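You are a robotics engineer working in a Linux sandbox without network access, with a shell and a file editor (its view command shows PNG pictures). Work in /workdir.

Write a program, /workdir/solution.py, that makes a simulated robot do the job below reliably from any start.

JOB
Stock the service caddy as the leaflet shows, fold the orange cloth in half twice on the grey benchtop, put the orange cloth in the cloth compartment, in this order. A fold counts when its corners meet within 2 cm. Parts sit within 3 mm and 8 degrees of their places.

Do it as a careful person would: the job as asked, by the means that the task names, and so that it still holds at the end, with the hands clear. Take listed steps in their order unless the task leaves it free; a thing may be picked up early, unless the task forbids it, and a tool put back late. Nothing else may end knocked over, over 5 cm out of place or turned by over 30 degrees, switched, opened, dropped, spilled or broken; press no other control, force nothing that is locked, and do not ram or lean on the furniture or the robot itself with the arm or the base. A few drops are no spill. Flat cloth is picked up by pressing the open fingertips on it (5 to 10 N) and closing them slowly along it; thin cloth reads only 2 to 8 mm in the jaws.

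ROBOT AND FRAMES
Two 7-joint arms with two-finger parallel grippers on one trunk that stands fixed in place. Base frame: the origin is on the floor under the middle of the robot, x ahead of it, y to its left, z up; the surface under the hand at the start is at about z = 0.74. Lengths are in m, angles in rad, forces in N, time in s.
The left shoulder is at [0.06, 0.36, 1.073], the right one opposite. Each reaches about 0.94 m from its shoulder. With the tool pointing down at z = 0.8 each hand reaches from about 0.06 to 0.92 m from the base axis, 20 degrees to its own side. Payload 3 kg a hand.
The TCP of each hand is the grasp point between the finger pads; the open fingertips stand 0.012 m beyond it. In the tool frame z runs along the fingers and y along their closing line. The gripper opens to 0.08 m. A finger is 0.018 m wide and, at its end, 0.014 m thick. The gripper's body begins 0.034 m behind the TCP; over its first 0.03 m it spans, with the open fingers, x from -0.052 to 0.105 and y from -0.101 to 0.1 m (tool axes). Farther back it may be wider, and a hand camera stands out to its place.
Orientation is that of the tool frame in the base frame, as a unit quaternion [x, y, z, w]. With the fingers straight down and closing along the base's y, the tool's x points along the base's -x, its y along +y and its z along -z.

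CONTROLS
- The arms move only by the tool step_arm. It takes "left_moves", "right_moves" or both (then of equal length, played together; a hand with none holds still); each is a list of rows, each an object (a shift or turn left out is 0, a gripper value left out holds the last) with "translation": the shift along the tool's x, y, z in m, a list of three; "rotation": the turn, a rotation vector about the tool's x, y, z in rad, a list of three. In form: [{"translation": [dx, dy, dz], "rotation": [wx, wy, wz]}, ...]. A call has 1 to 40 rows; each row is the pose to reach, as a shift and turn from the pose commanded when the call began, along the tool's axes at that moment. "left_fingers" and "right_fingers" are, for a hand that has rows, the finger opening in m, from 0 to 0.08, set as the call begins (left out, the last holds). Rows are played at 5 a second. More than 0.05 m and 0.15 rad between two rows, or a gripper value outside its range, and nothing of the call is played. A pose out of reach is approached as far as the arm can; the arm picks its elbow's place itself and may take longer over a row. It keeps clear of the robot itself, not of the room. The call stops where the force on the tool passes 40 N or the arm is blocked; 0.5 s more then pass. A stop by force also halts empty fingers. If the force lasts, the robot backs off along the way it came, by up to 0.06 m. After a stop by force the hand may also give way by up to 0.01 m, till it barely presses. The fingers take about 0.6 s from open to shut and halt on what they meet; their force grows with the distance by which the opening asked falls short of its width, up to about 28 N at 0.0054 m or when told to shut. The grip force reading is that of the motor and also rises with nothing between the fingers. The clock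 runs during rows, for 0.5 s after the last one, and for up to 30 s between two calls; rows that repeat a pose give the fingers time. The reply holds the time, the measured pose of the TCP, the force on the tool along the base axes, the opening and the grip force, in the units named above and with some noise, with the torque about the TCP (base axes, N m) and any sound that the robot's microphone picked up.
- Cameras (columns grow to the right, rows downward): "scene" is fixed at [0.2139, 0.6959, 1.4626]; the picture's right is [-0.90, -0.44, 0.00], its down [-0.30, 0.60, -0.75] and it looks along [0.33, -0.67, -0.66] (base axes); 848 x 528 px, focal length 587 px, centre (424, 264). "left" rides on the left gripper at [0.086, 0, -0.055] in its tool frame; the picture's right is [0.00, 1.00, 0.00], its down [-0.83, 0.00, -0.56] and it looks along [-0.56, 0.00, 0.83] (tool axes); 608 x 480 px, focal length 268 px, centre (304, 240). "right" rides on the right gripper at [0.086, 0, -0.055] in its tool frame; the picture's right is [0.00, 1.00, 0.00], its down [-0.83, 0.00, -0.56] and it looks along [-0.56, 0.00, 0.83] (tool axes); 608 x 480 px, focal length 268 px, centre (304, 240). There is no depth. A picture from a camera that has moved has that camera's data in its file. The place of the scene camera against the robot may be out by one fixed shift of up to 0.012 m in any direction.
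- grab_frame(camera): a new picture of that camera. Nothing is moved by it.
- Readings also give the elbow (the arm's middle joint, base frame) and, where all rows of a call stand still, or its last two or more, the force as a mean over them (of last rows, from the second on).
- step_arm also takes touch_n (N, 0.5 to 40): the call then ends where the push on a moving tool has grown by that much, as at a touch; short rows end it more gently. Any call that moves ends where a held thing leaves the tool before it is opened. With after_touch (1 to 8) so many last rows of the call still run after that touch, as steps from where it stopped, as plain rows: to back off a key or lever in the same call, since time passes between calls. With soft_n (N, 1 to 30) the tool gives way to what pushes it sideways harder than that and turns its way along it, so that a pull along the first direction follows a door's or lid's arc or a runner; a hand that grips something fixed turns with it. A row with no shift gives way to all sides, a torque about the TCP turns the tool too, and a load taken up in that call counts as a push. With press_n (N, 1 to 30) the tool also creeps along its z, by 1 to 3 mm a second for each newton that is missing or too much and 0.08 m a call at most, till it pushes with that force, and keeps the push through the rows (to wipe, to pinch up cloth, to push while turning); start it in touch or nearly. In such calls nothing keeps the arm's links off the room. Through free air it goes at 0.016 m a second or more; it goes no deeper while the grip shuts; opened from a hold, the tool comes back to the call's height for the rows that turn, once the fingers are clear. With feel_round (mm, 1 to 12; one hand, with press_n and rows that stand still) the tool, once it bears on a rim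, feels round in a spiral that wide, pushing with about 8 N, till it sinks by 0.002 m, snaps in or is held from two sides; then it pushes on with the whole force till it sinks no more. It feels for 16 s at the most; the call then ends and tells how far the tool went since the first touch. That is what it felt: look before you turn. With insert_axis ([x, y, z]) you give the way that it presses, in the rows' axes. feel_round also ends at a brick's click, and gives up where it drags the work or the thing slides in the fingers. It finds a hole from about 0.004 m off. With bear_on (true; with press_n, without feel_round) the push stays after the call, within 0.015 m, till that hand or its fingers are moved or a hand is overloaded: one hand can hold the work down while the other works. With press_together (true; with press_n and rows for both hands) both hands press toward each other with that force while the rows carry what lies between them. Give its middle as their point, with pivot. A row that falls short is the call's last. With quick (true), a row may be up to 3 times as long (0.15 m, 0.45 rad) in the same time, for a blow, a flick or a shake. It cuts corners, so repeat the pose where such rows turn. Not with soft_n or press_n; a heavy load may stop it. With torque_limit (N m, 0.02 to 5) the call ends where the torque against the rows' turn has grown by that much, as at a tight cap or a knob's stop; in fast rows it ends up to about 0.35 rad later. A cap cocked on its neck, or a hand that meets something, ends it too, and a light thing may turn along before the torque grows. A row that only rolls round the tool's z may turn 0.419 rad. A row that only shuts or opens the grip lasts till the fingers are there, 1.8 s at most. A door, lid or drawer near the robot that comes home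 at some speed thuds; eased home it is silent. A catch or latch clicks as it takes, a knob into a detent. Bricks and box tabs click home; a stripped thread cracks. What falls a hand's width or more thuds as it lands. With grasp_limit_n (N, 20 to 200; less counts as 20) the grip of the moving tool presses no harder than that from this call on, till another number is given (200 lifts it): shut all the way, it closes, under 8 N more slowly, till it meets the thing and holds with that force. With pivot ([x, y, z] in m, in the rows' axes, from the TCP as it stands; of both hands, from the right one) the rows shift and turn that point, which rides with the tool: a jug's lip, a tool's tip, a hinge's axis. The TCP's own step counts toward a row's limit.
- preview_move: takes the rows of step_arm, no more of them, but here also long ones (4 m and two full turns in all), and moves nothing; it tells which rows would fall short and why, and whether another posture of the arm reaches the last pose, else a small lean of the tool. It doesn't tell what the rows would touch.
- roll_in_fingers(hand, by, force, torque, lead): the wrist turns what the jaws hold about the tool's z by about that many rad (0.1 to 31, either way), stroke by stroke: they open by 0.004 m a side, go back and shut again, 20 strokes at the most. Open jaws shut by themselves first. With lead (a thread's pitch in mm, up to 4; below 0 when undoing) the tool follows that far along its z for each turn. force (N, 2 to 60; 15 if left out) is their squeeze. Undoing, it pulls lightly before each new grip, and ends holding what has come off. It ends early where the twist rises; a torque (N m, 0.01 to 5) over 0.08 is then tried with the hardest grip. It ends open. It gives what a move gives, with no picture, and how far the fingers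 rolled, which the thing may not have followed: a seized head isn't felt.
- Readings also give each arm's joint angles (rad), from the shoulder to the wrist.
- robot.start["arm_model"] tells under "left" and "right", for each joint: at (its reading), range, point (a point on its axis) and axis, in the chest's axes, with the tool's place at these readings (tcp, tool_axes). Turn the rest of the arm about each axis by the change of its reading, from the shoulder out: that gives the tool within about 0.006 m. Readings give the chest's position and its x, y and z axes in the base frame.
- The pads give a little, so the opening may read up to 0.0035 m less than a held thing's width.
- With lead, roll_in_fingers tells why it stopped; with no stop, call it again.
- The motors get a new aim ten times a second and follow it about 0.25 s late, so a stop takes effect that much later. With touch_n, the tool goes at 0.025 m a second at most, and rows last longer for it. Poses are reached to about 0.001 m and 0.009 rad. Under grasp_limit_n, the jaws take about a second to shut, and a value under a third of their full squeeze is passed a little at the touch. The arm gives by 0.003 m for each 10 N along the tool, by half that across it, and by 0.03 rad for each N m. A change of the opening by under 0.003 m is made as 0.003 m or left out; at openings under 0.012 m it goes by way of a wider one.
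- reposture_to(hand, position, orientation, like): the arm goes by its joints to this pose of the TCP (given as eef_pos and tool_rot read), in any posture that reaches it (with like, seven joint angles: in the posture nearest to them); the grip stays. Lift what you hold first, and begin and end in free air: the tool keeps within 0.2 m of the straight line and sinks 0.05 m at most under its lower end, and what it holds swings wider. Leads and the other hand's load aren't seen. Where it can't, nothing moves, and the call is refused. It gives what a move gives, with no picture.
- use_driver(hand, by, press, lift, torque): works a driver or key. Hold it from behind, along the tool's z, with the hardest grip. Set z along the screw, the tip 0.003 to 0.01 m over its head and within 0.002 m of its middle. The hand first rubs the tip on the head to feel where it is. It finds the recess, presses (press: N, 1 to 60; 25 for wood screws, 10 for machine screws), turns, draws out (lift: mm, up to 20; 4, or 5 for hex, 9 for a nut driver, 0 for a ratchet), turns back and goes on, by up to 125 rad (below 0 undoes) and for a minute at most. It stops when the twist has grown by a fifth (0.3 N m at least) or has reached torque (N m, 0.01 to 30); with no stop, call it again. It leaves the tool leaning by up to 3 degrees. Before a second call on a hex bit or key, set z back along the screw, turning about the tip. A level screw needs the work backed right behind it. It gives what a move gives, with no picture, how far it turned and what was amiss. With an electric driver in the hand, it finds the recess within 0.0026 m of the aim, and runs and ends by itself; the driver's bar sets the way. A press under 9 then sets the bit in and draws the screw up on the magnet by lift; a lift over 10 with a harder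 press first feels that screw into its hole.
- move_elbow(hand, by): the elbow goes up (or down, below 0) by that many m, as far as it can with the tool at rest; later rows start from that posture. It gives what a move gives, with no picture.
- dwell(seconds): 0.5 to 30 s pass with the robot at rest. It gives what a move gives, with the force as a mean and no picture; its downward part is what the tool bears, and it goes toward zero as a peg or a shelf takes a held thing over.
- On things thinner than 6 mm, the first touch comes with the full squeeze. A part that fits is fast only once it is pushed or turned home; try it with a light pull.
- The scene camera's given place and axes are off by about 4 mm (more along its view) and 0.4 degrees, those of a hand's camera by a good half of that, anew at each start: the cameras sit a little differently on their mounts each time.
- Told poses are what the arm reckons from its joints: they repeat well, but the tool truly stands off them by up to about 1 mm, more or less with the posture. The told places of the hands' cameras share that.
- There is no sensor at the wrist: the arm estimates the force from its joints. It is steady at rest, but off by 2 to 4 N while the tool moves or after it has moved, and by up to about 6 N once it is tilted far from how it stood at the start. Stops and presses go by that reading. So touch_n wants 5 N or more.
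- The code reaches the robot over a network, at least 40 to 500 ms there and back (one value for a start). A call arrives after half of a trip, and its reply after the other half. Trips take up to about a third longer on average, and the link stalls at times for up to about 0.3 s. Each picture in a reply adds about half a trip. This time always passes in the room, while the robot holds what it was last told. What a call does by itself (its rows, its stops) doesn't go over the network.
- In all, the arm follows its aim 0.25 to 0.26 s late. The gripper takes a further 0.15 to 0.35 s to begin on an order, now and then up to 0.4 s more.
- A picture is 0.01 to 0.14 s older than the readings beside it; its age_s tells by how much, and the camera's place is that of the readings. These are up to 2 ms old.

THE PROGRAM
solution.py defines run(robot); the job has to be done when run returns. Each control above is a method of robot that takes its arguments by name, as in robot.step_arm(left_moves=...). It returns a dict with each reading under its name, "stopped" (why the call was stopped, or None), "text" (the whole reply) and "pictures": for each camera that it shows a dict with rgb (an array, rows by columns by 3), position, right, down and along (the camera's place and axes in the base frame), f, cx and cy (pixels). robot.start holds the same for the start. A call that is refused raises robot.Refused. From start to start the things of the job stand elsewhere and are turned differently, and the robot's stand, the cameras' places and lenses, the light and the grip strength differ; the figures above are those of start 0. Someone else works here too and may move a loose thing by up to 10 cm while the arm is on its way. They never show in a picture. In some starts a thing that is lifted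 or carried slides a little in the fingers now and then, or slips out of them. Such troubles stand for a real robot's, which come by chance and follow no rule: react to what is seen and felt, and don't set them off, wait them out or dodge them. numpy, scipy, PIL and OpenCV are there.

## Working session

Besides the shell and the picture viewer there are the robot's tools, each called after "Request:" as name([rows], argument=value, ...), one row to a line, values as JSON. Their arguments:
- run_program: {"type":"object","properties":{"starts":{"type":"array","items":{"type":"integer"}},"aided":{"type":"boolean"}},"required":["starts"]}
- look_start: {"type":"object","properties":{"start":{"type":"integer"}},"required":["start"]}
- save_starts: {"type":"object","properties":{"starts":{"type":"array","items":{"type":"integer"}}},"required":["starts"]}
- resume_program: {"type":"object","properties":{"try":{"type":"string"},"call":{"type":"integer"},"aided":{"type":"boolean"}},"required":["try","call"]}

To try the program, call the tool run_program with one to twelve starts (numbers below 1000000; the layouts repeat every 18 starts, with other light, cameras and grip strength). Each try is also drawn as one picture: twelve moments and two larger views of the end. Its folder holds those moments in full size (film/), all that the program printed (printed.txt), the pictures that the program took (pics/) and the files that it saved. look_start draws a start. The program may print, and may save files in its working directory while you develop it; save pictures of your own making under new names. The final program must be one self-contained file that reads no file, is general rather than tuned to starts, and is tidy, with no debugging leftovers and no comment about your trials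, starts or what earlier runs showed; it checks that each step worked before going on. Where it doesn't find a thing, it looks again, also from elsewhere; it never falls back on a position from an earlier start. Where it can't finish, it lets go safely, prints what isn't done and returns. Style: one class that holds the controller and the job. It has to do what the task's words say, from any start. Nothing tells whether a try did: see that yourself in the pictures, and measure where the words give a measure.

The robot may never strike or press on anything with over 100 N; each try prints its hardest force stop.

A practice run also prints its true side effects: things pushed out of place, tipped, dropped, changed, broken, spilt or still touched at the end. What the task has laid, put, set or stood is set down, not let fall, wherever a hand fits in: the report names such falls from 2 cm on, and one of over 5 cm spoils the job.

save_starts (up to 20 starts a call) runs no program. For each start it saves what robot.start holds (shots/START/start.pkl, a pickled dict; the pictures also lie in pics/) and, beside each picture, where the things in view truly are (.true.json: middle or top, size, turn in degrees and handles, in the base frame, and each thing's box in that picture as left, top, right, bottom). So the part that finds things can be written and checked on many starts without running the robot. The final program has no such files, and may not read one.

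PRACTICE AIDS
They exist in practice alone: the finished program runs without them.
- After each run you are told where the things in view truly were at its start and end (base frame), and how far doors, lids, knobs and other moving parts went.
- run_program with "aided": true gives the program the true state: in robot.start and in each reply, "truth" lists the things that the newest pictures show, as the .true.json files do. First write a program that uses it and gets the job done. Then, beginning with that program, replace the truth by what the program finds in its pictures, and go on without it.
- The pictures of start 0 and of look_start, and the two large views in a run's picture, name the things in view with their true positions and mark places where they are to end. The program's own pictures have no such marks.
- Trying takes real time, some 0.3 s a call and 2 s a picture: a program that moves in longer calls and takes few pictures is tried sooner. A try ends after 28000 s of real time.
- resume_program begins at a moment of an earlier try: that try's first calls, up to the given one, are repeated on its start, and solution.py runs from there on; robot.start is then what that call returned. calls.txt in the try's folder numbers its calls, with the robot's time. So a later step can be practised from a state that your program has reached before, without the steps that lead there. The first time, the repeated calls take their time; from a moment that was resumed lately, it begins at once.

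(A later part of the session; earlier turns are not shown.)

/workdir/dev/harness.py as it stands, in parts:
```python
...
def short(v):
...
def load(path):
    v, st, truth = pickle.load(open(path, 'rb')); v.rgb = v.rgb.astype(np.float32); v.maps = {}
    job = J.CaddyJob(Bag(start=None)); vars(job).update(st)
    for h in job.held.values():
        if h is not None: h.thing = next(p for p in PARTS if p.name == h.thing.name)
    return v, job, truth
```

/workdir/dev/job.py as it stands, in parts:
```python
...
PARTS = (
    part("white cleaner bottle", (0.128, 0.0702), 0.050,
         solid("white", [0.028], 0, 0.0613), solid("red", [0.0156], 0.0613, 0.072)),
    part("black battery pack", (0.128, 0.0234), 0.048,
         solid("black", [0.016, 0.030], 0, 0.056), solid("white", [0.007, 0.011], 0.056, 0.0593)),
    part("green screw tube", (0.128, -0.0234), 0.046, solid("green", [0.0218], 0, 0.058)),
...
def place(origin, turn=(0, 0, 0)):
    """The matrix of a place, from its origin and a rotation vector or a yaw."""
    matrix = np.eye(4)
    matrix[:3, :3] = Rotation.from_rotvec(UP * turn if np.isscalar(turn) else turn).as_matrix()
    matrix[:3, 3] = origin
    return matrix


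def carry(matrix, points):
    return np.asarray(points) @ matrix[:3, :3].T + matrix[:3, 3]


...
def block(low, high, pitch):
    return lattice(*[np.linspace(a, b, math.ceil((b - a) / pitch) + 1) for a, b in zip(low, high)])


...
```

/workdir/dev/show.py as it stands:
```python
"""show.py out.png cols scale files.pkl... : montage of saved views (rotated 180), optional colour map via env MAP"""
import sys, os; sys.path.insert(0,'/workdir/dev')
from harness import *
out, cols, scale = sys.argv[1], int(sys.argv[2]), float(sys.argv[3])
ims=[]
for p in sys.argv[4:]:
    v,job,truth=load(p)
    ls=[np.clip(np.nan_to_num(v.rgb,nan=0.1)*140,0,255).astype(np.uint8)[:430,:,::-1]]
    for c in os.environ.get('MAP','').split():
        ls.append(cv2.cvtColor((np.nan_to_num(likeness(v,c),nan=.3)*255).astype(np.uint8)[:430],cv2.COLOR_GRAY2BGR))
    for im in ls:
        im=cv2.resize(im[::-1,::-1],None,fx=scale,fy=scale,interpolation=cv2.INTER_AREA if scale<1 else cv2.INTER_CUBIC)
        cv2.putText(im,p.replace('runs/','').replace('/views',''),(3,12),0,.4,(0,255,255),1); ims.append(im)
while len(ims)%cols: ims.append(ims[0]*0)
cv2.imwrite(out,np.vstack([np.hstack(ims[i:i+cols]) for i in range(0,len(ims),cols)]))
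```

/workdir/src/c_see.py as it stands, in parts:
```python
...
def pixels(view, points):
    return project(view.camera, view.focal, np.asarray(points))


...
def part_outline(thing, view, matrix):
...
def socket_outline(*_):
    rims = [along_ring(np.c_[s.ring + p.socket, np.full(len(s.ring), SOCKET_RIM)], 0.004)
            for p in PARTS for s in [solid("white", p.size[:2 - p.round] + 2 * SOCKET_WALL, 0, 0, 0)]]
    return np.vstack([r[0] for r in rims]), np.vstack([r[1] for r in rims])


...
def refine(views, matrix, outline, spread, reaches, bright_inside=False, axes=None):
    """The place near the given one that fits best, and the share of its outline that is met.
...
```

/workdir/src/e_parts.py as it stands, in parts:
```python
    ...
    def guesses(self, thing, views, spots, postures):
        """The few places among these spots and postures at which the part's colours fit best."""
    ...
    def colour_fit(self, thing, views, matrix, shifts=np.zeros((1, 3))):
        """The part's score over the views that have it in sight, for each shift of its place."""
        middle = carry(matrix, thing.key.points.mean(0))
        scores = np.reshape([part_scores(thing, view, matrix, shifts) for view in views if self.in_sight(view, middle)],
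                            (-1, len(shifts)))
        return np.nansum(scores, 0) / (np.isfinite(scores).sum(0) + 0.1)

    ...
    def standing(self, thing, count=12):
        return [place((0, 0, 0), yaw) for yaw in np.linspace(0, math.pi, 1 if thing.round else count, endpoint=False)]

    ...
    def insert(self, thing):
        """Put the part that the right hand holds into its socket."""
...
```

Request:
run_program(starts=[0,12,5,9,4,16], aided=true)

```text
start 0: the program ran to its end; ended at 346 s after 175 calls; force stops 0; side effects: none; picture: runs/009_start0/film.png
truly, at the start (base frame, m): white cleaner bottle middle [0.739, 0.281, 0.776], turned -87.0 degrees; black battery pack middle [0.481, 0.226, 0.769], turned -85.0 degrees; green screw tube middle [0.579, 0.274, 0.769], turned -154.0 degrees; brown oil bottle middle [0.428, 0.224, 0.77], turned -32.0 degrees; yellow grease pot middle [0.646, 0.203, 0.76], turned 83.0 degrees; purple fuse box middle [0.45, 0.021, 0.76], turned -17.0 degrees; blue servo tester middle [0.528, 0.068, 0.767], turned 132.0 degrees; red horn box middle [0.642, 0.092, 0.761], turned 133.0 degrees; orange cloth middle [0.563, -0.093, 0.757], its own corners [[0.652, -0.069, 0.741], [0.584, -0.129, 0.74], [0.512, -0.116, 0.777], [0.596, -0.027, 0.746]], 22% lying open; grey benchtop top [0.642, -0.075, 0.74], turned -90.0 degrees; cloth compartment top [0.496, -0.353, 0.744], turned -90.0 degrees; service caddy middle [0.555, -0.353, 0.752], turned -90.0 degrees; service caddy leaflet middle [0.8, -0.012, 0.873], turned -92.0 degrees
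truly, at the end (base frame, m): white cleaner bottle middle [0.683, -0.283, 0.78], turned -31.0 degrees; black battery pack middle [0.683, -0.33, 0.773], turned -90.0 degrees; green screw tube middle [0.683, -0.377, 0.773], turned -112.0 degrees; brown oil bottle middle [0.682, -0.424, 0.774], turned 23.0 degrees; yellow grease pot middle [0.62, -0.282, 0.764], turned 84.0 degrees; purple fuse box middle [0.621, -0.33, 0.764], turned 91.0 degrees; blue servo tester middle [0.62, -0.377, 0.771], turned -90.0 degrees; red horn box middle [0.621, -0.423, 0.765], turned 90.0 degrees; orange cloth middle [0.563, -0.093, 0.757], its own corners [[0.652, -0.069, 0.741], [0.584, -0.129, 0.74], [0.512, -0.116, 0.777], [0.596, -0.027, 0.746]], 22% lying open; cloth compartment top [0.495, -0.353, 0.744], turned -90.0 degrees; service caddy middle [0.555, -0.353, 0.752], turned -90.0 degrees; teal t-shirt middle [0.555, -0.721, 0.779], its own corners (two of the hem, then the upper outer ends) [[0.55, -0.802, 0.746], [0.532, -0.726, 0.745], [0.653, -0.705, 0.745], [0.482, -0.782, 0.747]], the middle of its top edge [0.608, -0.629, 0.746], 17% lying open; white basket middle [0.565, -0.73, 0.78], turned 0.0 degrees; service caddy leaflet middle [0.8, -0.012, 0.873], turned -92.0 degrees
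OK 270

start 12: the program ran to its end; ended at 309 s after 157 calls; force stops 0; side effects: none; picture: runs/009_start12/film.png
truly, at the start (base frame, m): white cleaner bottle middle [0.38, 0.059, 0.776], turned 60.0 degrees; black battery pack middle [0.579, 0.038, 0.769], turned 19.0 degrees; green screw tube middle [0.327, 0.048, 0.769], turned 25.0 degrees; brown oil bottle middle [0.337, -0.136, 0.77], turned -127.0 degrees; yellow grease pot middle [0.705, 0.097, 0.76], turned -39.0 degrees; purple fuse box middle [0.455, 0.07, 0.76], turned 64.0 degrees; blue servo tester middle [0.364, -0.023, 0.767], turned -97.0 degrees; red horn box middle [0.589, 0.171, 0.761], turned -106.0 degrees; orange cloth middle [0.467, -0.157, 0.76], its own corners [[0.568, -0.165, 0.742], [0.515, -0.214, 0.741], [0.387, -0.186, 0.741], [0.484, -0.073, 0.741]], 24% lying open; grey benchtop top [0.543, -0.225, 0.74], turned -90.0 degrees; cloth compartment top [0.396, -0.503, 0.744], turned -90.0 degrees; service caddy middle [0.455, -0.503, 0.752], turned -90.0 degrees; service caddy leaflet middle [0.736, -0.19, 0.873], turned -91.0 degrees
truly, at the end (base frame, m): white cleaner bottle middle [0.583, -0.431, 0.78], turned 119.0 degrees; black battery pack middle [0.579, 0.038, 0.769], turned 19.0 degrees; green screw tube middle [0.583, -0.526, 0.773], turned 81.0 degrees; brown oil bottle middle [0.584, -0.573, 0.774], turned -61.0 degrees; yellow grease pot middle [0.521, -0.432, 0.764], turned -14.0 degrees; purple fuse box middle [0.522, -0.479, 0.764], turned 90.0 degrees; blue servo tester middle [0.521, -0.526, 0.771], turned -90.0 degrees; red horn box middle [0.522, -0.573, 0.765], turned -90.0 degrees; orange cloth middle [0.467, -0.157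, 0.76], its own corners [[0.568, -0.165, 0.742], [0.515, -0.214, 0.741], [0.387, -0.186, 0.741], [0.484, -0.073, 0.741]], 24% lying open; grey benchtop top [0.543, -0.225, 0.74], turned -90.0 degrees; cloth compartment top [0.396, -0.503, 0.744], turned -90.0 degrees; service caddy middle [0.455, -0.503, 0.752], turned -90.0 degrees; teal t-shirt middle [0.455, -0.871, 0.779], its own corners (two of the hem, then the upper outer ends) [[0.451, -0.952, 0.746], [0.433, -0.876, 0.745], [0.554, -0.854, 0.745], [0.382, -0.932, 0.747]], the middle of its top edge [0.508, -0.779, 0.746], 17% lying open; white basket middle [0.465, -0.88, 0.78], turned 0.0 degrees; service caddy leaflet middle [0.736, -0.19, 0.873], turned -91.0 degrees
truly, parts that move: door lever turns from 0 (shut) to 40 (open) degrees: -0 at the start, -0 to -0 on the way, -0 at the end
the black battery pack could not be stocked
OK 236

start 5: the program ran to its end; ended at 260 s after 140 calls; force stops 0; side effects: none; picture: runs/009_start5/film.png
truly, at the start (base frame, m): white cleaner bottle middle [0.373, 0.054, 0.776], turned 152.0 degrees; black battery pack middle [0.698, 0.254, 0.769], turned 89.0 degrees; green screw tube middle [0.532, 0.179, 0.769], turned 71.0 degrees; brown oil bottle middle [0.423, 0.228, 0.77], turned -49.0 degrees; yellow grease pot middle [0.301, 0.086, 0.76], turned -54.0 degrees; purple fuse box middle [0.304, 0.007, 0.76], turned -100.0 degrees; blue servo tester middle [0.498, 0.258, 0.767], turned 123.0 degrees; red horn box middle [0.452, 0.111, 0.761], turned -155.0 degrees; orange cloth middle [0.389, -0.144, 0.761], its own corners [[0.489, -0.13, 0.741], [0.423, -0.193, 0.741], [0.333, -0.155, 0.743], [0.438, -0.104, 0.76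]], 21% lying open; grey benchtop top [0.543, -0.125, 0.74], turned -90.0 degrees; cloth compartment top [0.396, -0.403, 0.744], turned -90.0 degrees; service caddy leaflet middle [0.698, 0.0, 0.873], turned -88.0 degrees; service caddy middle [0.455, -0.403, 0.752], turned -90.0 degrees
truly, at the end (base frame, m): white cleaner bottle middle [0.583, -0.333, 0.78], turned -149.0 degrees; black battery pack middle [0.504, 0.016, 0.755], turned 84.0 degrees; green screw tube middle [0.583, -0.427, 0.773], turned 132.0 degrees; brown oil bottle middle [0.584, -0.474, 0.774], turned 6.0 degrees; yellow grease pot middle [0.522, -0.332, 0.764], turned -45.0 degrees; purple fuse box middle [0.521, -0.379, 0.764], turned -90.0 degrees; blue servo tester middle [0.522, -0.427, 0.771], turned 90.0 degrees; red horn box middle [0.522, -0.473, 0.765], turned -89.0 degrees; orange cloth middle [0.389, -0.144, 0.761], its own corners [[0.489, -0.13, 0.741], [0.423, -0.193, 0.741], [0.333, -0.155, 0.743], [0.438, -0.104, 0.76]], 21% lying open; grey benchtop top [0.543, -0.125, 0.74], turned -90.0 degrees; cloth compartment top [0.396, -0.403, 0.744], turned -90.0 degrees; service caddy middle [0.456, -0.403, 0.752], turned -90.0 degrees; white basket middle [0.465, -0.78, 0.78], turned 0.0 degrees
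truly, parts that move: door lever turns from 0 (shut) to 40 (open) degrees: -0 at the start, -0 to -0 on the way, -0 at the end
the black battery pack could not be stocked
OK 199

start 9: the program ran to its end; ended at 28 s after 16 calls; force stops 0; side effects: none; picture: runs/009_start9/film.png
truly, at the start (base frame, m): white cleaner bottle middle [0.611, 0.02, 0.776], turned -142.0 degrees; black battery pack middle [0.64, 0.178, 0.769], turned 154.0 degrees; green screw tube middle [0.432, -0.033, 0.769], turned 119.0 degrees; brown oil bottle middle [0.414, 0.152, 0.77], turned -61.0 degrees; yellow grease pot middle [0.458, 0.078, 0.76], turned 15.0 degrees; purple fuse box middle [0.526, 0.234, 0.76], turned 18.0 degrees; blue servo tester middle [0.529, 0.036, 0.767], turned -172.0 degrees; red horn box middle [0.87, 0.243, 0.761], turned 116.0 degrees; orange cloth middle [0.471, -0.148, 0.756], its own corners [[0.539, -0.084, 0.741], [0.495, -0.191, 0.741], [0.434, -0.198, 0.774], [0.505, -0.084, 0.743]], 23% lying open; grey benchtop top [0.642, -0.125, 0.74], turned -90.0 degrees; cloth compartment top [0.496, -0.403, 0.744], turned -90.0 degrees; service caddy middle [0.555, -0.403, 0.752], turned -90.0 degrees; service caddy leaflet middle [0.836, -0.016, 0.873], turned -90.0 degrees
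truly, at the end (base frame, m): white cleaner bottle middle [0.611, 0.02, 0.776], turned -142.0 degrees; black battery pack middle [0.64, 0.178, 0.769], turned 154.0 degrees; green screw tube middle [0.432, -0.033, 0.769], turned 119.0 degrees; brown oil bottle middle [0.414, 0.152, 0.77], turned -61.0 degrees; yellow grease pot middle [0.458, 0.078, 0.76], turned 15.0 degrees; purple fuse box middle [0.526, 0.234, 0.76], turned 18.0 degrees; blue servo tester middle [0.529, 0.036, 0.767], turned -172.0 degrees; red horn box middle [0.87, 0.243, 0.761], turned 116.0 degrees; orange cloth middle [0.471, -0.148, 0.756], its own corners [[0.539, -0.084, 0.741], [0.495, -0.191, 0.741], [0.434, -0.198, 0.774], [0.505, -0.084, 0.743]], 23% lying open; grey benchtop top [0.642, -0.125, 0.74], turned -90.0 degrees; cloth compartment top [0.496, -0.403, 0.744], turned -90.0 degrees; service caddy middle [0.555, -0.403, 0.752], turned -90.0 degrees; service caddy leaflet middle [0.836, -0.016, 0.873], turned -90.0 degrees; teal t-shirt middle [0.555, -0.771, 0.779], its own corners (two of the hem, then the upper outer ends) [[0.55, -0.852, 0.746], [0.532, -0.776, 0.745], [0.653, -0.755, 0.745], [0.482, -0.832, 0.747]], the middle of its top edge [0.608, -0.679, 0.746], 17% lying open; white basket middle [0.565, -0.78, 0.78], turned 0.0 degrees
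EXC RuntimeError('the sockets cannot be measured')

start 4: the program ran to its end; ended at 268 s after 157 calls; force stops 0; side effects: none; picture: runs/009_start4/film.png
truly, at the start (base frame, m): white cleaner bottle middle [0.388, 0.097, 0.776], turned 80.0 degrees; black battery pack middle [0.663, 0.199, 0.769], turned 95.0 degrees; green screw tube middle [0.312, 0.223, 0.769], turned 31.0 degrees; brown oil bottle middle [0.49, 0.187, 0.77], turned -139.0 degrees; yellow grease pot middle [0.513, 0.105, 0.76], turned -59.0 degrees; purple fuse box middle [0.456, 0.128, 0.76], turned 144.0 degrees; blue servo tester middle [0.264, 0.255, 0.767], turned -75.0 degrees; red horn box middle [0.6, 0.226, 0.761], turned -58.0 degrees; orange cloth middle [0.364, -0.044, 0.758], its own corners [[0.476, -0.007, 0.741], [0.392, -0.078, 0.741], [0.278, -0.062, 0.741], [0.428, -0.013, 0.767]], 25% lying open; grey benchtop top [0.543, -0.125, 0.74], turned -90.0 degrees; cloth compartment top [0.396, -0.403, 0.744], turned -90.0 degrees; service caddy middle [0.455, -0.403, 0.752], turned -90.0 degrees; service caddy leaflet middle [0.729, -0.082, 0.873], turned -91.0 degrees
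truly, at the end (base frame, m): white cleaner bottle middle [0.584, -0.331, 0.78], turned 137.0 degrees; black battery pack middle [0.584, -0.379, 0.773], turned -90.0 degrees; green screw tube middle [0.584, -0.425, 0.773], turned 111.0 degrees; brown oil bottle middle [0.585, -0.473, 0.774], turned -80.0 degrees; yellow grease pot middle [0.522, -0.331, 0.764], turned -42.0 degrees; purple fuse box middle [0.522, -0.378, 0.764], turned -90.0 degrees; blue servo tester middle [0.522, -0.425, 0.771], turned -89.0 degrees; red horn box middle [0.522, -0.472, 0.765], turned -90.0 degrees; orange cloth middle [0.364, -0.044, 0.758], its own corners [[0.476, -0.007, 0.741], [0.392, -0.078, 0.741], [0.278, -0.062, 0.741], [0.428, -0.013, 0.767]], 25% lying open; grey benchtop top [0.543, -0.125, 0.74], turned -90.0 degrees; cloth compartment top [0.397, -0.402, 0.744], turned -90.0 degrees; service caddy middle [0.456, -0.402, 0.752], turned -90.0 degrees; teal t-shirt middle [0.455, -0.771, 0.779], its own corners (two of the hem, then the upper outer ends) [[0.451, -0.852, 0.746], [0.433, -0.776, 0.745], [0.554, -0.754, 0.745], [0.382, -0.832, 0.747]], the middle of its top edge [0.508, -0.679, 0.746], 17% lying open; white basket middle [0.465, -0.78, 0.78], turned 0.0 degrees; service caddy leaflet middle [0.729, -0.082, 0.873], turned -91.0 degrees
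truly, parts that move: door lever turns from 0 (shut) to 40 (open) degrees: -0 at the start, -0 to -0 on the way, -0 at the end
OK 210

start 16: the program ran to its end; ended at 388 s after 206 calls; force stops 2, the hardest at 40 N; side effects: none; picture: runs/009_start16/film.png
truly, at the start (base frame, m): white cleaner bottle middle [0.777, 0.244, 0.776], turned 81.0 degrees; black battery pack middle [0.719, 0.026, 0.769], turned 141.0 degrees; green screw tube middle [0.602, 0.112, 0.769], turned -13.0 degrees; brown oil bottle middle [0.569, 0.244, 0.77], turned 129.0 degrees; yellow grease pot middle [0.889, 0.235, 0.76], turned -57.0 degrees; purple fuse box middle [0.487, 0.254, 0.76], turned 45.0 degrees; blue servo tester middle [0.482, 0.171, 0.767], turned 153.0 degrees; red horn box middle [0.571, 0.183, 0.761], turned 55.0 degrees; orange cloth middle [0.578, -0.038, 0.757], its own corners [[0.685, -0.031, 0.743], [0.628, -0.085, 0.741], [0.532, -0.069, 0.741], [0.58, 0.05, 0.743]], 26% lying open; grey benchtop top [0.693, -0.075, 0.74], turned -90.0 degrees; cloth compartment top [0.546, -0.353, 0.744], turned -90.0 degrees; service caddy middle [0.605, -0.353, 0.752], turned -90.0 degrees; service caddy leaflet middle [0.857, -0.018, 0.873], turned -88.0 degrees
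truly, at the end (base frame, m): white cleaner bottle middle [0.734, -0.28, 0.78], turned 83.0 degrees; black battery pack middle [0.733, -0.327, 0.773], turned -90.0 degrees; green screw tube middle [0.734, -0.374, 0.773], turned 8.0 degrees; brown oil bottle middle [0.733, -0.421, 0.774], turned -175.0 degrees; yellow grease pot middle [0.671, -0.28, 0.764], turned -24.0 degrees; purple fuse box middle [0.672, -0.327, 0.764], turned 90.0 degrees; blue servo tester middle [0.672, -0.374, 0.771], turned -90.0 degrees; red horn box middle [0.672, -0.421, 0.765], turned 89.0 degrees; orange cloth middle [0.578, -0.038, 0.757], its own corners [[0.685, -0.031, 0.743], [0.628, -0.085, 0.741], [0.532, -0.069, 0.741], [0.58, 0.05, 0.743]], 26% lying open; grey benchtop top [0.693, -0.075, 0.74], turned -90.0 degrees; cloth compartment top [0.546, -0.351, 0.744], turned -90.0 degrees; service caddy middle [0.606, -0.351, 0.752], turned -90.0 degrees; teal t-shirt middle [0.605, -0.721, 0.779], its own corners (two of the hem, then the upper outer ends) [[0.601, -0.801, 0.746], [0.583, -0.726, 0.745], [0.704, -0.704, 0.745], [0.532, -0.782, 0.747]], the middle of its top edge [0.658, -0.629, 0.746], 17% lying open; white basket middle [0.615, -0.73, 0.78], turned 0.0 degrees; service caddy leaflet middle [0.88, -0.08, 0.873], turned -92.0 degrees
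truly, parts that move: door lever turns from 0 (shut) to 40 (open) degrees: -0 at the start, -0 to -0 on the way, -0 at the end
OK 305
```

```bash
cd /workdir; grep -n "STOP" runs/009_start*/log.txt | cut -c1-260; echo; grep -B8 -A8 -m1 "STOP" runs/009_start16/log.txt | cut -c1-200; echo; grep "calib\|find_" runs/009_start9/log.txt | cut -c1-200; awk '/stock black/{f=1} f' runs/009_start12/log.txt | grep -v "left_fingers': 0.08" | cut -c1-190 | head -8;  grep "scan ->" runs/009_start12/log.txt | cut -c1-250
```

```text
runs/009_start0/log.txt:55:  48   92.9   . 6r r[0.6832, -0.2831, 0.7954] w0.0271 F[0.2, -2.8, 2.6] {'touch_n': 9} STOP stopped in row 6 (right hand): the force on the tool changed by as much as was asked; the commanded pose now l 
runs/009_start0/log.txt:233: 158  313.3   . 6r r[0.6205, -0.4232, 0.7816] w0.0234 F[0.1, -2.3, 2.4] {'touch_n': 9} STOP stopped in row 6 (right hand): the force on the tool changed by as much as was asked; the commanded pose now l 
runs/009_start12/log.txt:38:  37   68.5   . 6r r[0.583, -0.4329, 0.7948] w0.0272 F[0.1, 0.8, 1.3] {'touch_n': 9} STOP stopped in row 6 (right hand): the force on the tool changed by as much as was asked; the commanded pose now l 
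runs/009_start12/log.txt:177: 130  260.7   . 6r r[0.5218, -0.4773, 0.7828] w0.0172 F[-0.4, -0.1, 0.3] {'touch_n': 9} STOP stopped in row 6 (right hand): the force on the tool changed by as much as was asked; the commanded pose now l 
runs/009_start16/log.txt:152: 115  221.3   . 3r l[0.4749, 0.0713, 0.7837] w0.0238 F[1.7, 1.3, 1.1] {'touch_n': 6} STOP stopped in row 3 (left hand): the force on the tool changed by as much as was asked; the commanded pose now li 
runs/009_start16/log.txt:180: 132  257.7   . 17r l[0.8768, 0.2328, 0.8199] w0.0468 F[0.0, -1.5, 2.6] {'left_fingers': 0.0469} STOP stopped in row 17 (left hand): the force on the tool passed its limit at 40 N (the readings are from after the 
runs/009_start16/log.txt:189: 139  270.7   . 9r l[0.8754, 0.2364, 0.8342] w0.0468 F[2.3, -1.3, 1.5] {'left_fingers': 0.0469} STOP stopped in row 9 (left hand): the force on the tool passed its limit at 40 N (the readings are from after the  
runs/009_start16/log.txt:268: 191  363.1   . 6r r[0.6718, -0.3723, 0.7868] w0.0162 F[-1.4, -2.3, 2.0] {'touch_n': 9} STOP stopped in row 6 (right hand): the force on the tool changed by as much as was asked; the commanded pose now l 
runs/009_start16/log.txt:288: 203  384.5   . 6r r[0.6713, -0.424, 0.7821] w0.0232 F[-1.2, -2.3, -1.1] {'touch_n': 9} STOP stopped in row 6 (right hand): the force on the tool changed by as much as was asked; the commanded pose now l 
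runs/009_start4/log.txt:118:  87  154.0   . 6r r[0.5836, -0.4731, 0.788] w0.0239 F[-0.1, -1.7, 0.6] {'touch_n': 9} STOP stopped in row 6 (right hand): the force on the tool changed by as much as was asked; the commanded pose now l 
runs/009_start4/log.txt:158: 111  192.6   . 6r r[0.5213, -0.3786, 0.7964] w0.0174 F[-2.4, 0.3, 0.2] {'touch_n': 9} STOP stopped in row 4 (right hand): the force on the tool changed by as much as was asked; the commanded pose now l 
runs/009_start4/log.txt:162: 115  196.7   . 6r r[0.5214, -0.3783, 0.7816] w0.0174 F[-1.0, -1.4, 2.3] {'touch_n': 9} STOP stopped in row 6 (right hand): the force on the tool changed by as much as was asked; the commanded pose now l 
runs/009_start4/log.txt:224: 154  265.3   . 6r r[0.5223, -0.471, 0.7834] w0.0234 F[-0.5, -0.8, 1.5] {'touch_n': 9} STOP stopped in row 6 (right hand): the force on the tool changed by as much as was asked; the commanded pose now l 
runs/009_start5/log.txt:74:  59  112.7   . 14r r[0.5019, -0.0622, 0.8891] w0.0 F[2.2, -0.7, 0.7]  STOP stopped in row 4 (right hand): the held thing left the tool; the commanded pose is now the measured one 
runs/009_start5/log.txt:158: 113  213.5   . 6r r[0.5211, -0.3781, 0.7821] w0.0173 F[2.6, -0.9, 1.7] {'touch_n': 9} STOP stopped in row 6 (right hand): the force on the tool changed by as much as was asked; the commanded pose now l 

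 110  213.2   . 7r l[0.5696, 0.2423, 0.7833] w0.0409 F[0.0, 1.3, -0.4] {'touch_n': 10}  
 111  215.4   . 5r l[0.5696, 0.2422, 0.7835] w0.0238 F[-0.2, 0.9, 0.2] {'left_fingers': 0.0}  
 111  215.4 pick brown -> {hand=left pose=[0.5695, 0.242, 0.7833, -0.6589, 0.0, 0.0] opening=0.0410 width=0.0250 cost=0.1309 final=False}  
 111  215.4 >> set_aside left
 111  215.4 free_spot left -> ([0.4736, 0.0705, 0.7403], -0.3664)  
 112  218.2   . 10r l[0.4724, 0.0704, 0.8139] w0.0238 F[0.8, -0.5, 0.1]   
 113  218.2 measure_held left -> True inhand [ 0.0003 -0.0006  0.0433] lean 0.005 ERR [ 0.7 -1.   0.6] ttilt 0 
 114  219.7   . 2r l[0.4747, 0.0712, 0.7903] w0.0238 F[1.5, -0.7, 1.4]   
 115  221.3   . 3r l[0.4749, 0.0713, 0.7837] w0.0238 F[1.7, 1.3, 1.1] {'touch_n': 6} STOP stopped in row 3 (left hand): the force on the tool changed by as much as was asked; the commanded pose now li
 116  223.4   . 5r l[0.4748, 0.0713, 0.7836] w0.0408 F[1.6, 1.4, 0.8] {'left_fingers': 0.041}  
 117  224.7   . 3r l[0.4745, 0.0715, 0.8275] w0.0408 F[1.5, 0.5, -0.3]   
 117  224.7 set_aside left -> None  
 117  224.7 >> pick brown
 117  224.7 choose_grasp brown -> {hand=right pose=[0.4742, 0.0709, 0.7834, 0.4831, 0.0, 0.0] opening=0.0410 width=0.0250 cost=0.0000 final=True}  
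 118  228.0   . 13r l[0.3798, 0.4694, 1.0008] w0.0408 F[1.1, 0.1, 1.2]   
 119  232.4   . 17r r[0.4744, 0.0708, 0.8276] w0.0411 F[-0.7, -2.0, -1.3] {'right_fingers': 0.041}  
 120  232.4 measure brown [[0.4742 0.0709 0.7404] yaw 16.2 tilt 0.1] -> [[0.4739 0.0706 0.7404] yaw 16.2 tilt 0.1] ERR [ 0.9 -1.4]  

   7    6.6 find_caddy -> ([[ 0.5465 -0.4028  0.7511] yaw -0.1 tilt 0.0], 0.7045)  
   7    6.6 find_leaflet (view, view, view, view) -> ([[ 0.7388 -0.0173  0.74  ] yaw -0.5 tilt 0.0], 0.9396)  cpu 1.3
   7    6.6 find_bench (view, view, view, view) -> ([[ 0.6373 -0.1263  0.74  ] yaw -0.4 tilt 0.0], 0.6842)  
  16   27.0 calibrate right (view, view, view, view) True -> False [0. 0. 0.] [0. 0. 0.] caddy [[ 0.5465 -0.4028  0.74  ] yaw -0.1 tilt 0.0] 
  40   71.8 >> stock black
  40   71.8 >> pick black
  40   71.8 choose_grasp black -> {hand=right pose=[0.5777, 0.0397, 0.7888, 0.5384, 0.0, 0.0] opening=0.0320 width=0.0160 cost=0.0360 final=True}  
  41   76.1   . 14r r[0.5786, 0.0395, 0.8289] w0.032 F[0.3, -0.1, 0.2] {'right_fingers': 0.032}  
  42   76.1 measure black [[0.5777 0.0397 0.7408] yaw 120.8 tilt 0.0] -> None  
  42   76.1 pick black -> None  
  42   76.1 >> scan
  43   81.6   . 21r r[0.3805, -0.6432, 1.0025] w0.032 F[-1.2, -0.1, -1.0]   
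  27   44.1 scan -> None {'white': [-1.3, -0.4], 'black': [-1.3, 1.7], 'green': [-1.0, 0.5], 'brown': [-0.3, 0.9], 'yellow': [-6.7, 0.7], 'purple': [-0.6, 0.4], 'blue': [-0.1, 2.3], 'red': [-3.1, -0.1]} cpu 1.7
  49   91.4 scan -> None {'white': [-0.2, -0.9], 'black': [-1.9, 2.5], 'green': [-1.2, 0.6], 'brown': [-0.5, 1.2], 'yellow': [-6.9, 0.9], 'purple': [0.1, 1.0], 'blue': [-0.0, 2.2], 'red': [-3.4, -0.4]} cpu 1.6
  59  116.7 scan -> None {'white': [-0.2, -0.9], 'black': [-1.7, 2.5], 'green': [-0.9, 0.3], 'brown': [-0.3, 1.5], 'yellow': [-6.3, 0.7], 'purple': [0.7, 1.3], 'blue': [0.1, 1.5], 'red': [-3.3, -0.3]} cpu 1.5
  69  141.7 scan -> None {'white': [-0.2, -0.9], 'green': [-1.0, 0.4], 'brown': [-0.4, 1.0], 'yellow': [-5.6, -0.3], 'purple': [0.1, 0.7], 'blue': [0.2, 2.2], 'red': [-3.1, -0.3]} cpu 1.5
```

```bash
cd /workdir; sed -n 174,204p runs/009_start16/log.txt | cut -c1-210; grep "find_\|calib" runs/009_start16/log.txt | cut -c1-150; MAP=black python dev/show.py /tmp/a.png 2 1 runs/009_start12/views/0042.pkl; python dev/show.py /tmp/b.png 3 .7 runs/009_start9/views/001[0246].pkl runs/009_start16/views/014[01].pkl 2>&1 | tail -1; ls runs/009_start16/views | tr '\n' ' '
```

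```text
 130  249.3 seated brown -> True TRUE off [ 0.2  1.4 -0.3] yaw -175.0 tilt 0 
 130  249.3 stock brown -> None  cpu 1.5
 130  249.3 >> stock yellow
 130  249.3 >> pick yellow
 130  249.3 choose_grasp yellow -> {hand=left pose=[0.8895, 0.2334, 0.7763, -0.0909, 0.4, 0.0] opening=0.0469 width=0.0309 cost=0.8550 final=False}  
 131  253.1   . 12r r[0.3805, -0.4902, 0.9997] w0.0327 F[-0.3, -1.1, -1.5]   
 132  257.7   . 17r l[0.8768, 0.2328, 0.8199] w0.0468 F[0.0, -1.5, 2.6] {'left_fingers': 0.0469} STOP stopped in row 17 (left hand): the force on the tool passed its limit at 40 N (the readings are from after t
 132  257.7 pick yellow -> None  
 132  257.7 >> scan
 133  261.4   . 15r l[0.5043, -0.0716, 1.0227] w0.0798 F[1.9, 1.8, -0.8] {'left_fingers': 0.08}  
 135  264.2   . 9r l[0.5536, 0.2001, 1.0238] w0.0798 F[0.8, -0.5, -0.7] {'left_fingers': 0.08}  
 137  266.5   . 7r l[0.7237, 0.2892, 1.0231] w0.0798 F[0.2, 0.0, 0.4] {'left_fingers': 0.08}  
 138  266.5 scan -> None {'white': [-0.8, -2.0], 'black': [0.1, -1.8], 'green': [-1.1, -1.6], 'brown': [-0.2, -1.4], 'yellow': [-0.2, -1.2], 'purple': [1.1, -2.0], 'blue': [1.9, -1.8], 'red': [2.1, -2.3]} 
 138  266.5 >> pick yellow
 138  266.5 choose_grasp yellow -> {hand=left pose=[0.8888, 0.2338, 0.7763, -0.0906, 0.4, 0.0] opening=0.0469 width=0.0309 cost=0.8653 final=False}  
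 139  270.7   . 9r l[0.8754, 0.2364, 0.8342] w0.0468 F[2.3, -1.3, 1.5] {'left_fingers': 0.0469} STOP stopped in row 9 (left hand): the force on the tool passed its limit at 40 N (the readings are from after the
 139  270.7 pick yellow -> None  
 139  270.7 >> scan
 140  274.6   . 15r l[0.5052, -0.071, 1.0253] w0.0798 F[0.7, 1.1, -0.5] {'left_fingers': 0.08}  
 142  277.5   . 9r l[0.5544, 0.1997, 1.0248] w0.0798 F[0.2, 0.5, 0.4] {'left_fingers': 0.08}  
 144  279.7   . 7r l[0.7235, 0.2902, 1.0238] w0.0798 F[1.3, 0.9, 0.2] {'left_fingers': 0.08}  
 145  279.7 scan -> None {'white': [-0.8, -2.0], 'black': [0.1, -1.8], 'green': [-1.1, -1.6], 'brown': [-0.2, -1.4], 'yellow': [-0.1, -1.7], 'purple': [1.1, -2.0], 'blue': [1.8, -1.9], 'red': [1.8, -1.9]} 
 145  279.7 >> pick yellow
 145  279.7 choose_grasp yellow -> {hand=left pose=[0.8889, 0.2333, 0.7763, -0.091, 0.4, 0.0] opening=0.0469 width=0.0309 cost=0.8386 final=False}  
 146  284.0   . 9r l[0.8768, 0.2332, 0.8061] w0.0468 F[1.1, 0.0, 0.8] {'left_fingers': 0.0469}  
 147  284.0 measure yellow [[0.8889 0.2333 0.7403] yaw 0.0 tilt 0.0] -> [[0.8906 0.2334 0.7403] yaw 0.0 tilt 0.0] ERR [ 1.6 -1.6]  
 148  285.5   . 3r l[0.883, 0.2345, 0.7957] w0.0468 F[1.8, -1.0, 0.6]   
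 149  287.2   . 5r l[0.8905, 0.2334, 0.7758] w0.0468 F[1.9, -0.9, 1.8] {'touch_n': 10}  
 150  289.0   . 5r l[0.8904, 0.2334, 0.7758] w0.0298 F[1.9, -0.9, 2.1] {'left_fingers': 0.0}  
 150  289.0 pick yellow -> {hand=left pose=[0.8906, 0.2334, 0.7763, -0.091, 0.4, 0.0] opening=0.0469 width=0.0309 cost=0.8386 final=False}  
 150  289.0 >> set_aside left
   7    5.2 find_caddy -> ([[ 0.6043 -0.3503  0.7481] yaw -0.3 tilt 0.0], 0.8091)  
   7    5.2 find_leaflet (view, view, view, view) -> ([[ 0.7732 -0.2283  0.74  ] yaw 2.2 tilt 0.0], 0.5230)  cpu 1.3
   7    5.2 find_bench (view, view, view, view) -> ([[ 0.6939 -0.0704  0.74  ] yaw -0.1 tilt 0.0], 0.7507)  
  16   22.1 calibrate right (view, view, view, view) True -> True [-2.1219 -2.6581  0.383 ] [ 2.0785 -0.5402 -0.3299] caddy [[ 0.605  -0.3539  0.7403]
  21   33.7 calibrate left (view, view) False -> True [-4.8242 -0.8164 -1.5966] [ 2.1404 -2.8285  0.7113] caddy [[ 0.605  -0.3539  0.7403] yaw -0.1 ti
0003.pkl 0004.pkl 0006.pkl 0007.pkl 0010.pkl 0012.pkl 0014.pkl 0016.pkl 0019.pkl 0021.pkl 0023.pkl 0025.pkl 0027.pkl 0029.pkl 0034.pkl 0041.pkl 0046.pkl 0051.pkl 0053.pkl 0056.pkl 0058.pkl 0060.pkl 0063.pkl 0066.pkl 0068.pkl 0070.pkl 0073.pkl 0076.pkl 0078.pkl 0080.pkl 0083.pkl 0088.pkl 0093.pkl 0095.pkl 0100.pkl 0105.pkl 0108.pkl 0113.pkl 0120.pkl 0125.pkl 0130.pkl 0134.pkl 0136.pkl 0138.pkl 0141.pkl 0143.pkl 0145.pkl 0147.pkl 0152.pkl 0159.pkl 0164.pkl 0169.pkl 0171.pkl 0177.pkl 0182.pkl 0184.pkl 0189.pkl 0194.pkl 0196.pkl 0201.pkl 0206.pkl 
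```

View /tmp/a.png

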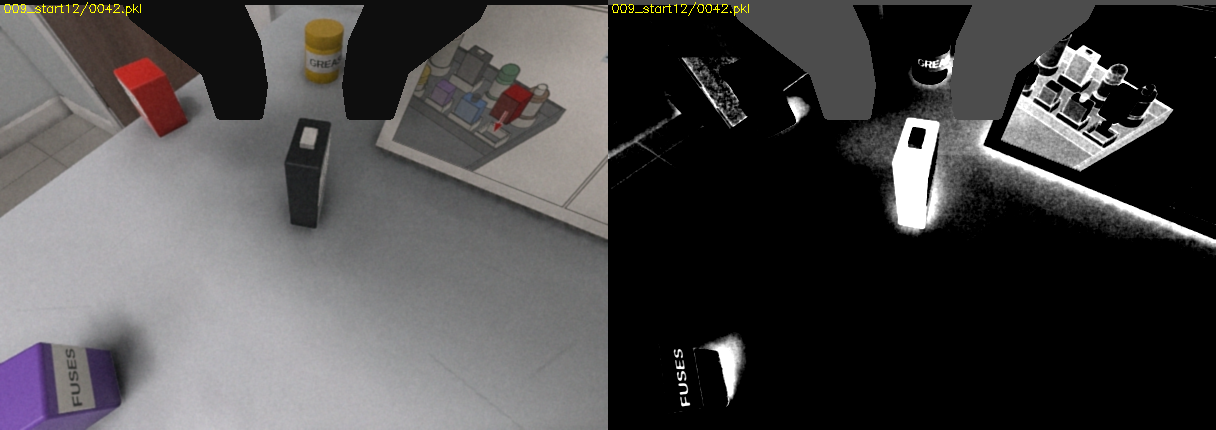

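```bash
cd /workdir; python dev/show.py /tmp/b.png 4 .62 runs/009_start16/views/000[3467].pkl runs/009_start0/views/000[3467].pkl; cat > dev/t5.py <<'E'
import sys,glob; sys.path.insert(0,'/workdir/dev')
from harness import *
th=PARTS[1]
v,job,truth=load('runs/009_start12/views/0042.pkl'); e=job.places[th.name]
g=job.guesses(th,[v],np.r_[e[:2,3],job.table]+block((-.02,-.02,0),(.02,.02,0),.002),job.standing(th))
for m in g+[e]:
    M,sh=refine([v],m,lambda v,m:part_outline(th,v,m),(.002,.002,0,0,0,.25),(4,2.5,1.5))
    print(short(m),job.colour_fit(th,[v],m),short(M),sh,job.colour_fit(th,[v],M))
print(truth[th.name]['centre'],truth[th.name]['yaw'])
L=[load(f'runs/009_start9/views/{n:04d}.pkl') for n in (10,12,14,16)]; views=[l[0] for l in L]; job,truth=L[-1][1:]
for v in views:
    M,sh=refine([v],job.caddy,socket_outline,(.005,.005,.005,0,0,.02),(8,5,3,2,1.5),True); print(short(M),sh)
    M,sh=refine([v],place([.555,-.403,.74]),socket_outline,(.005,.005,.005,0,0,.02),(8,5,3,2,1.5),True); print('   ',short(M),sh)
E
python dev/t5.py
```

```text
[[0.5737 0.0377 0.7408] yaw 0.0 tilt 0.0] [0.4616] [[0.5739 0.0381 0.7408] yaw 2.3 tilt 0.0] 0.23728813559322035 [0.4411]
[[0.5617 0.0297 0.7408] yaw 135.0 tilt 0.0] [0.4394] [[0.5613 0.029  0.7408] yaw 127.9 tilt 0.0] 0.3983050847457627 [0.4382]
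[[0.5697 0.0277 0.7408] yaw 0.0 tilt 0.0] [0.4393] [[0.5692 0.0286 0.7408] yaw -0.9 tilt 0.0] 0.1864406779661017 [0.4154]
[[0.5977 0.0497 0.7408] yaw 105.0 tilt 0.0] [0.4296] [[0.5984 0.05   0.7408] yaw 98.8 tilt 0.0] 0.2809917355371901 [0.3546]
[[0.5777 0.0397 0.7408] yaw 120.8 tilt 0.0] [0.3688] [[0.5773 0.0401 0.7408] yaw 123.5 tilt 0.0] 0.48333333333333334 [0.2989]
[0.579, 0.038, 0.769] 19.0
[[ 0.5505 -0.403   0.7447] yaw -0.3 tilt 0.0] 0.7090909090909091
    [[ 0.5505 -0.4029  0.7447] yaw -0.3 tilt 0.0] 0.6818181818181818
[[ 0.5489 -0.403   0.7428] yaw -0.3 tilt 0.0] 0.6681818181818182
    [[ 0.5489 -0.4029  0.7428] yaw -0.3 tilt 0.0] 0.6863636363636364
[[ 0.5519 -0.4063  0.7431] yaw -0.9 tilt 0.0] 0.36666666666666664
    [[ 0.555  -0.4065  0.7426] yaw -0.4 tilt 0.0] 0.6839622641509434
[[ 0.5511 -0.4054  0.7433] yaw 0.4 tilt 0.0] 0.24545454545454545
    [[ 0.5566 -0.404   0.7442] yaw -0.3 tilt 0.0] 0.7136363636363636
```

View /tmp/b.png

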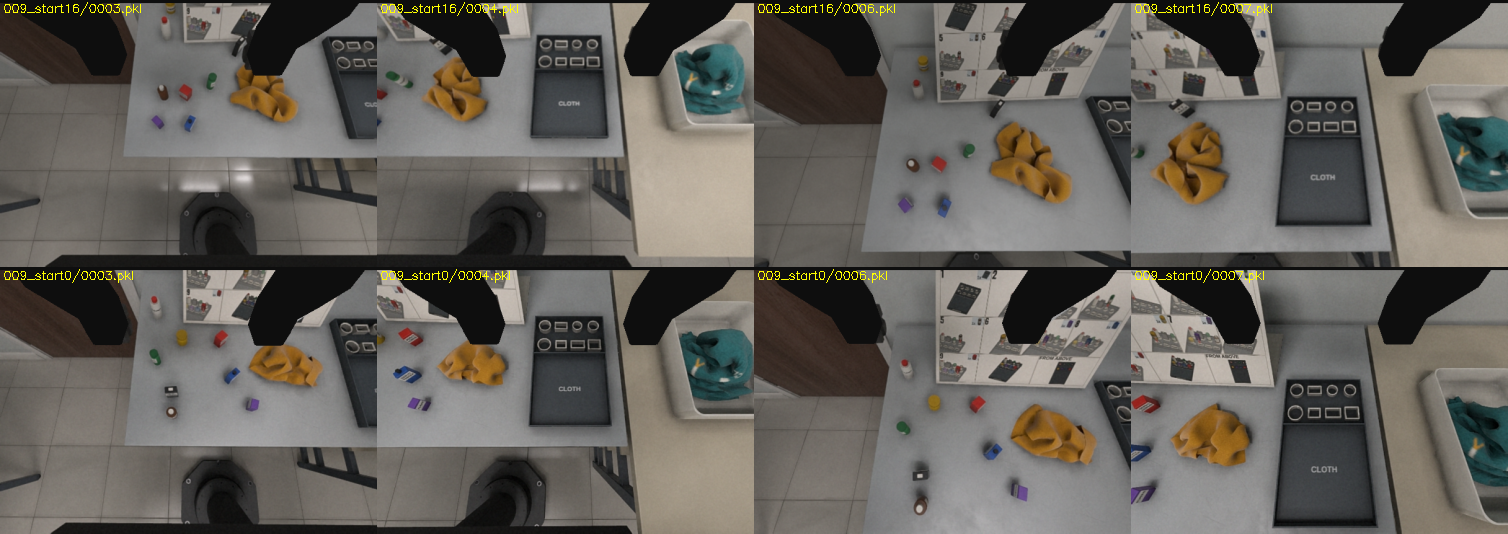

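```bash
cd /workdir; cat > dev/draw.py <<'E'
import sys; sys.path.insert(0,'/workdir/dev')
from harness import *
def img(v,scale=1):
    im=np.clip(np.nan_to_num(v.rgb,nan=0.1)*140,0,255).astype(np.uint8)[:,:,::-1].copy()
    return cv2.resize(im,None,fx=scale,fy=scale,interpolation=cv2.INTER_CUBIC)
def dots(im,v,pts,scale=1,col=(0,255,0),r=1):
    for p in (pixels(v,pts)+.5)*scale-.5:
        if np.isfinite(p).all() and abs(p).max()<1e4: cv2.circle(im,tuple(int(round(x*16)) for x in p),r*16,col,-1,cv2.LINE_AA,4)
def crop(im,v,pt,scale,w,h):
    c=(pixels(v,pt)*scale).astype(int); im=cv2.copyMakeBorder(im,h,h,w,w,cv2.BORDER_CONSTANT)
    c=np.clip(c,0,[im.shape[1]-2*w,im.shape[0]-2*h])
    return im[c[1]+h-h//2:c[1]+h+h//2,c[0]+w-w//2:c[0]+w+w//2][::-1,::-1].copy()
def grid(ims,cols,out):
    ims=list(ims)
    while len(ims)%cols: ims.append(ims[0]*0)
    cv2.imwrite(out,np.vstack([np.hstack(ims[i:i+cols]) for i in range(0,len(ims),cols)]))
E
cat > dev/t5.py <<'E'
from draw import *
L=[load(f'runs/009_start9/views/{n:04d}.pkl') for n in (10,16)]; views=[l[0] for l in L]; job,truth=L[-1][1:]
ims=[]
for v in views:
    M,sh=refine([v],place([.555,-.403,.74]),socket_outline,(.005,.005,.005,0.02,0.02,.02),(8,5,3,2,1.5),True); print('   ',short(M),sh)
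    v.rgb*=1.4
    im=img(v,2.4); dots(im,v,carry(M,socket_outline()[0]),2.4); ims.append(crop(im,v,carry(M,[.097,0,.02]),2.4,700,500))
grid(ims,2,'/tmp/a.png')
E
python dev/t5.py
```

```text
    [[ 0.5506 -0.4028  0.7439] yaw -0.3 tilt 0.6] 0.75
    [[ 0.5566 -0.4041  0.7448] yaw -0.3 tilt 0.4] 0.7
```

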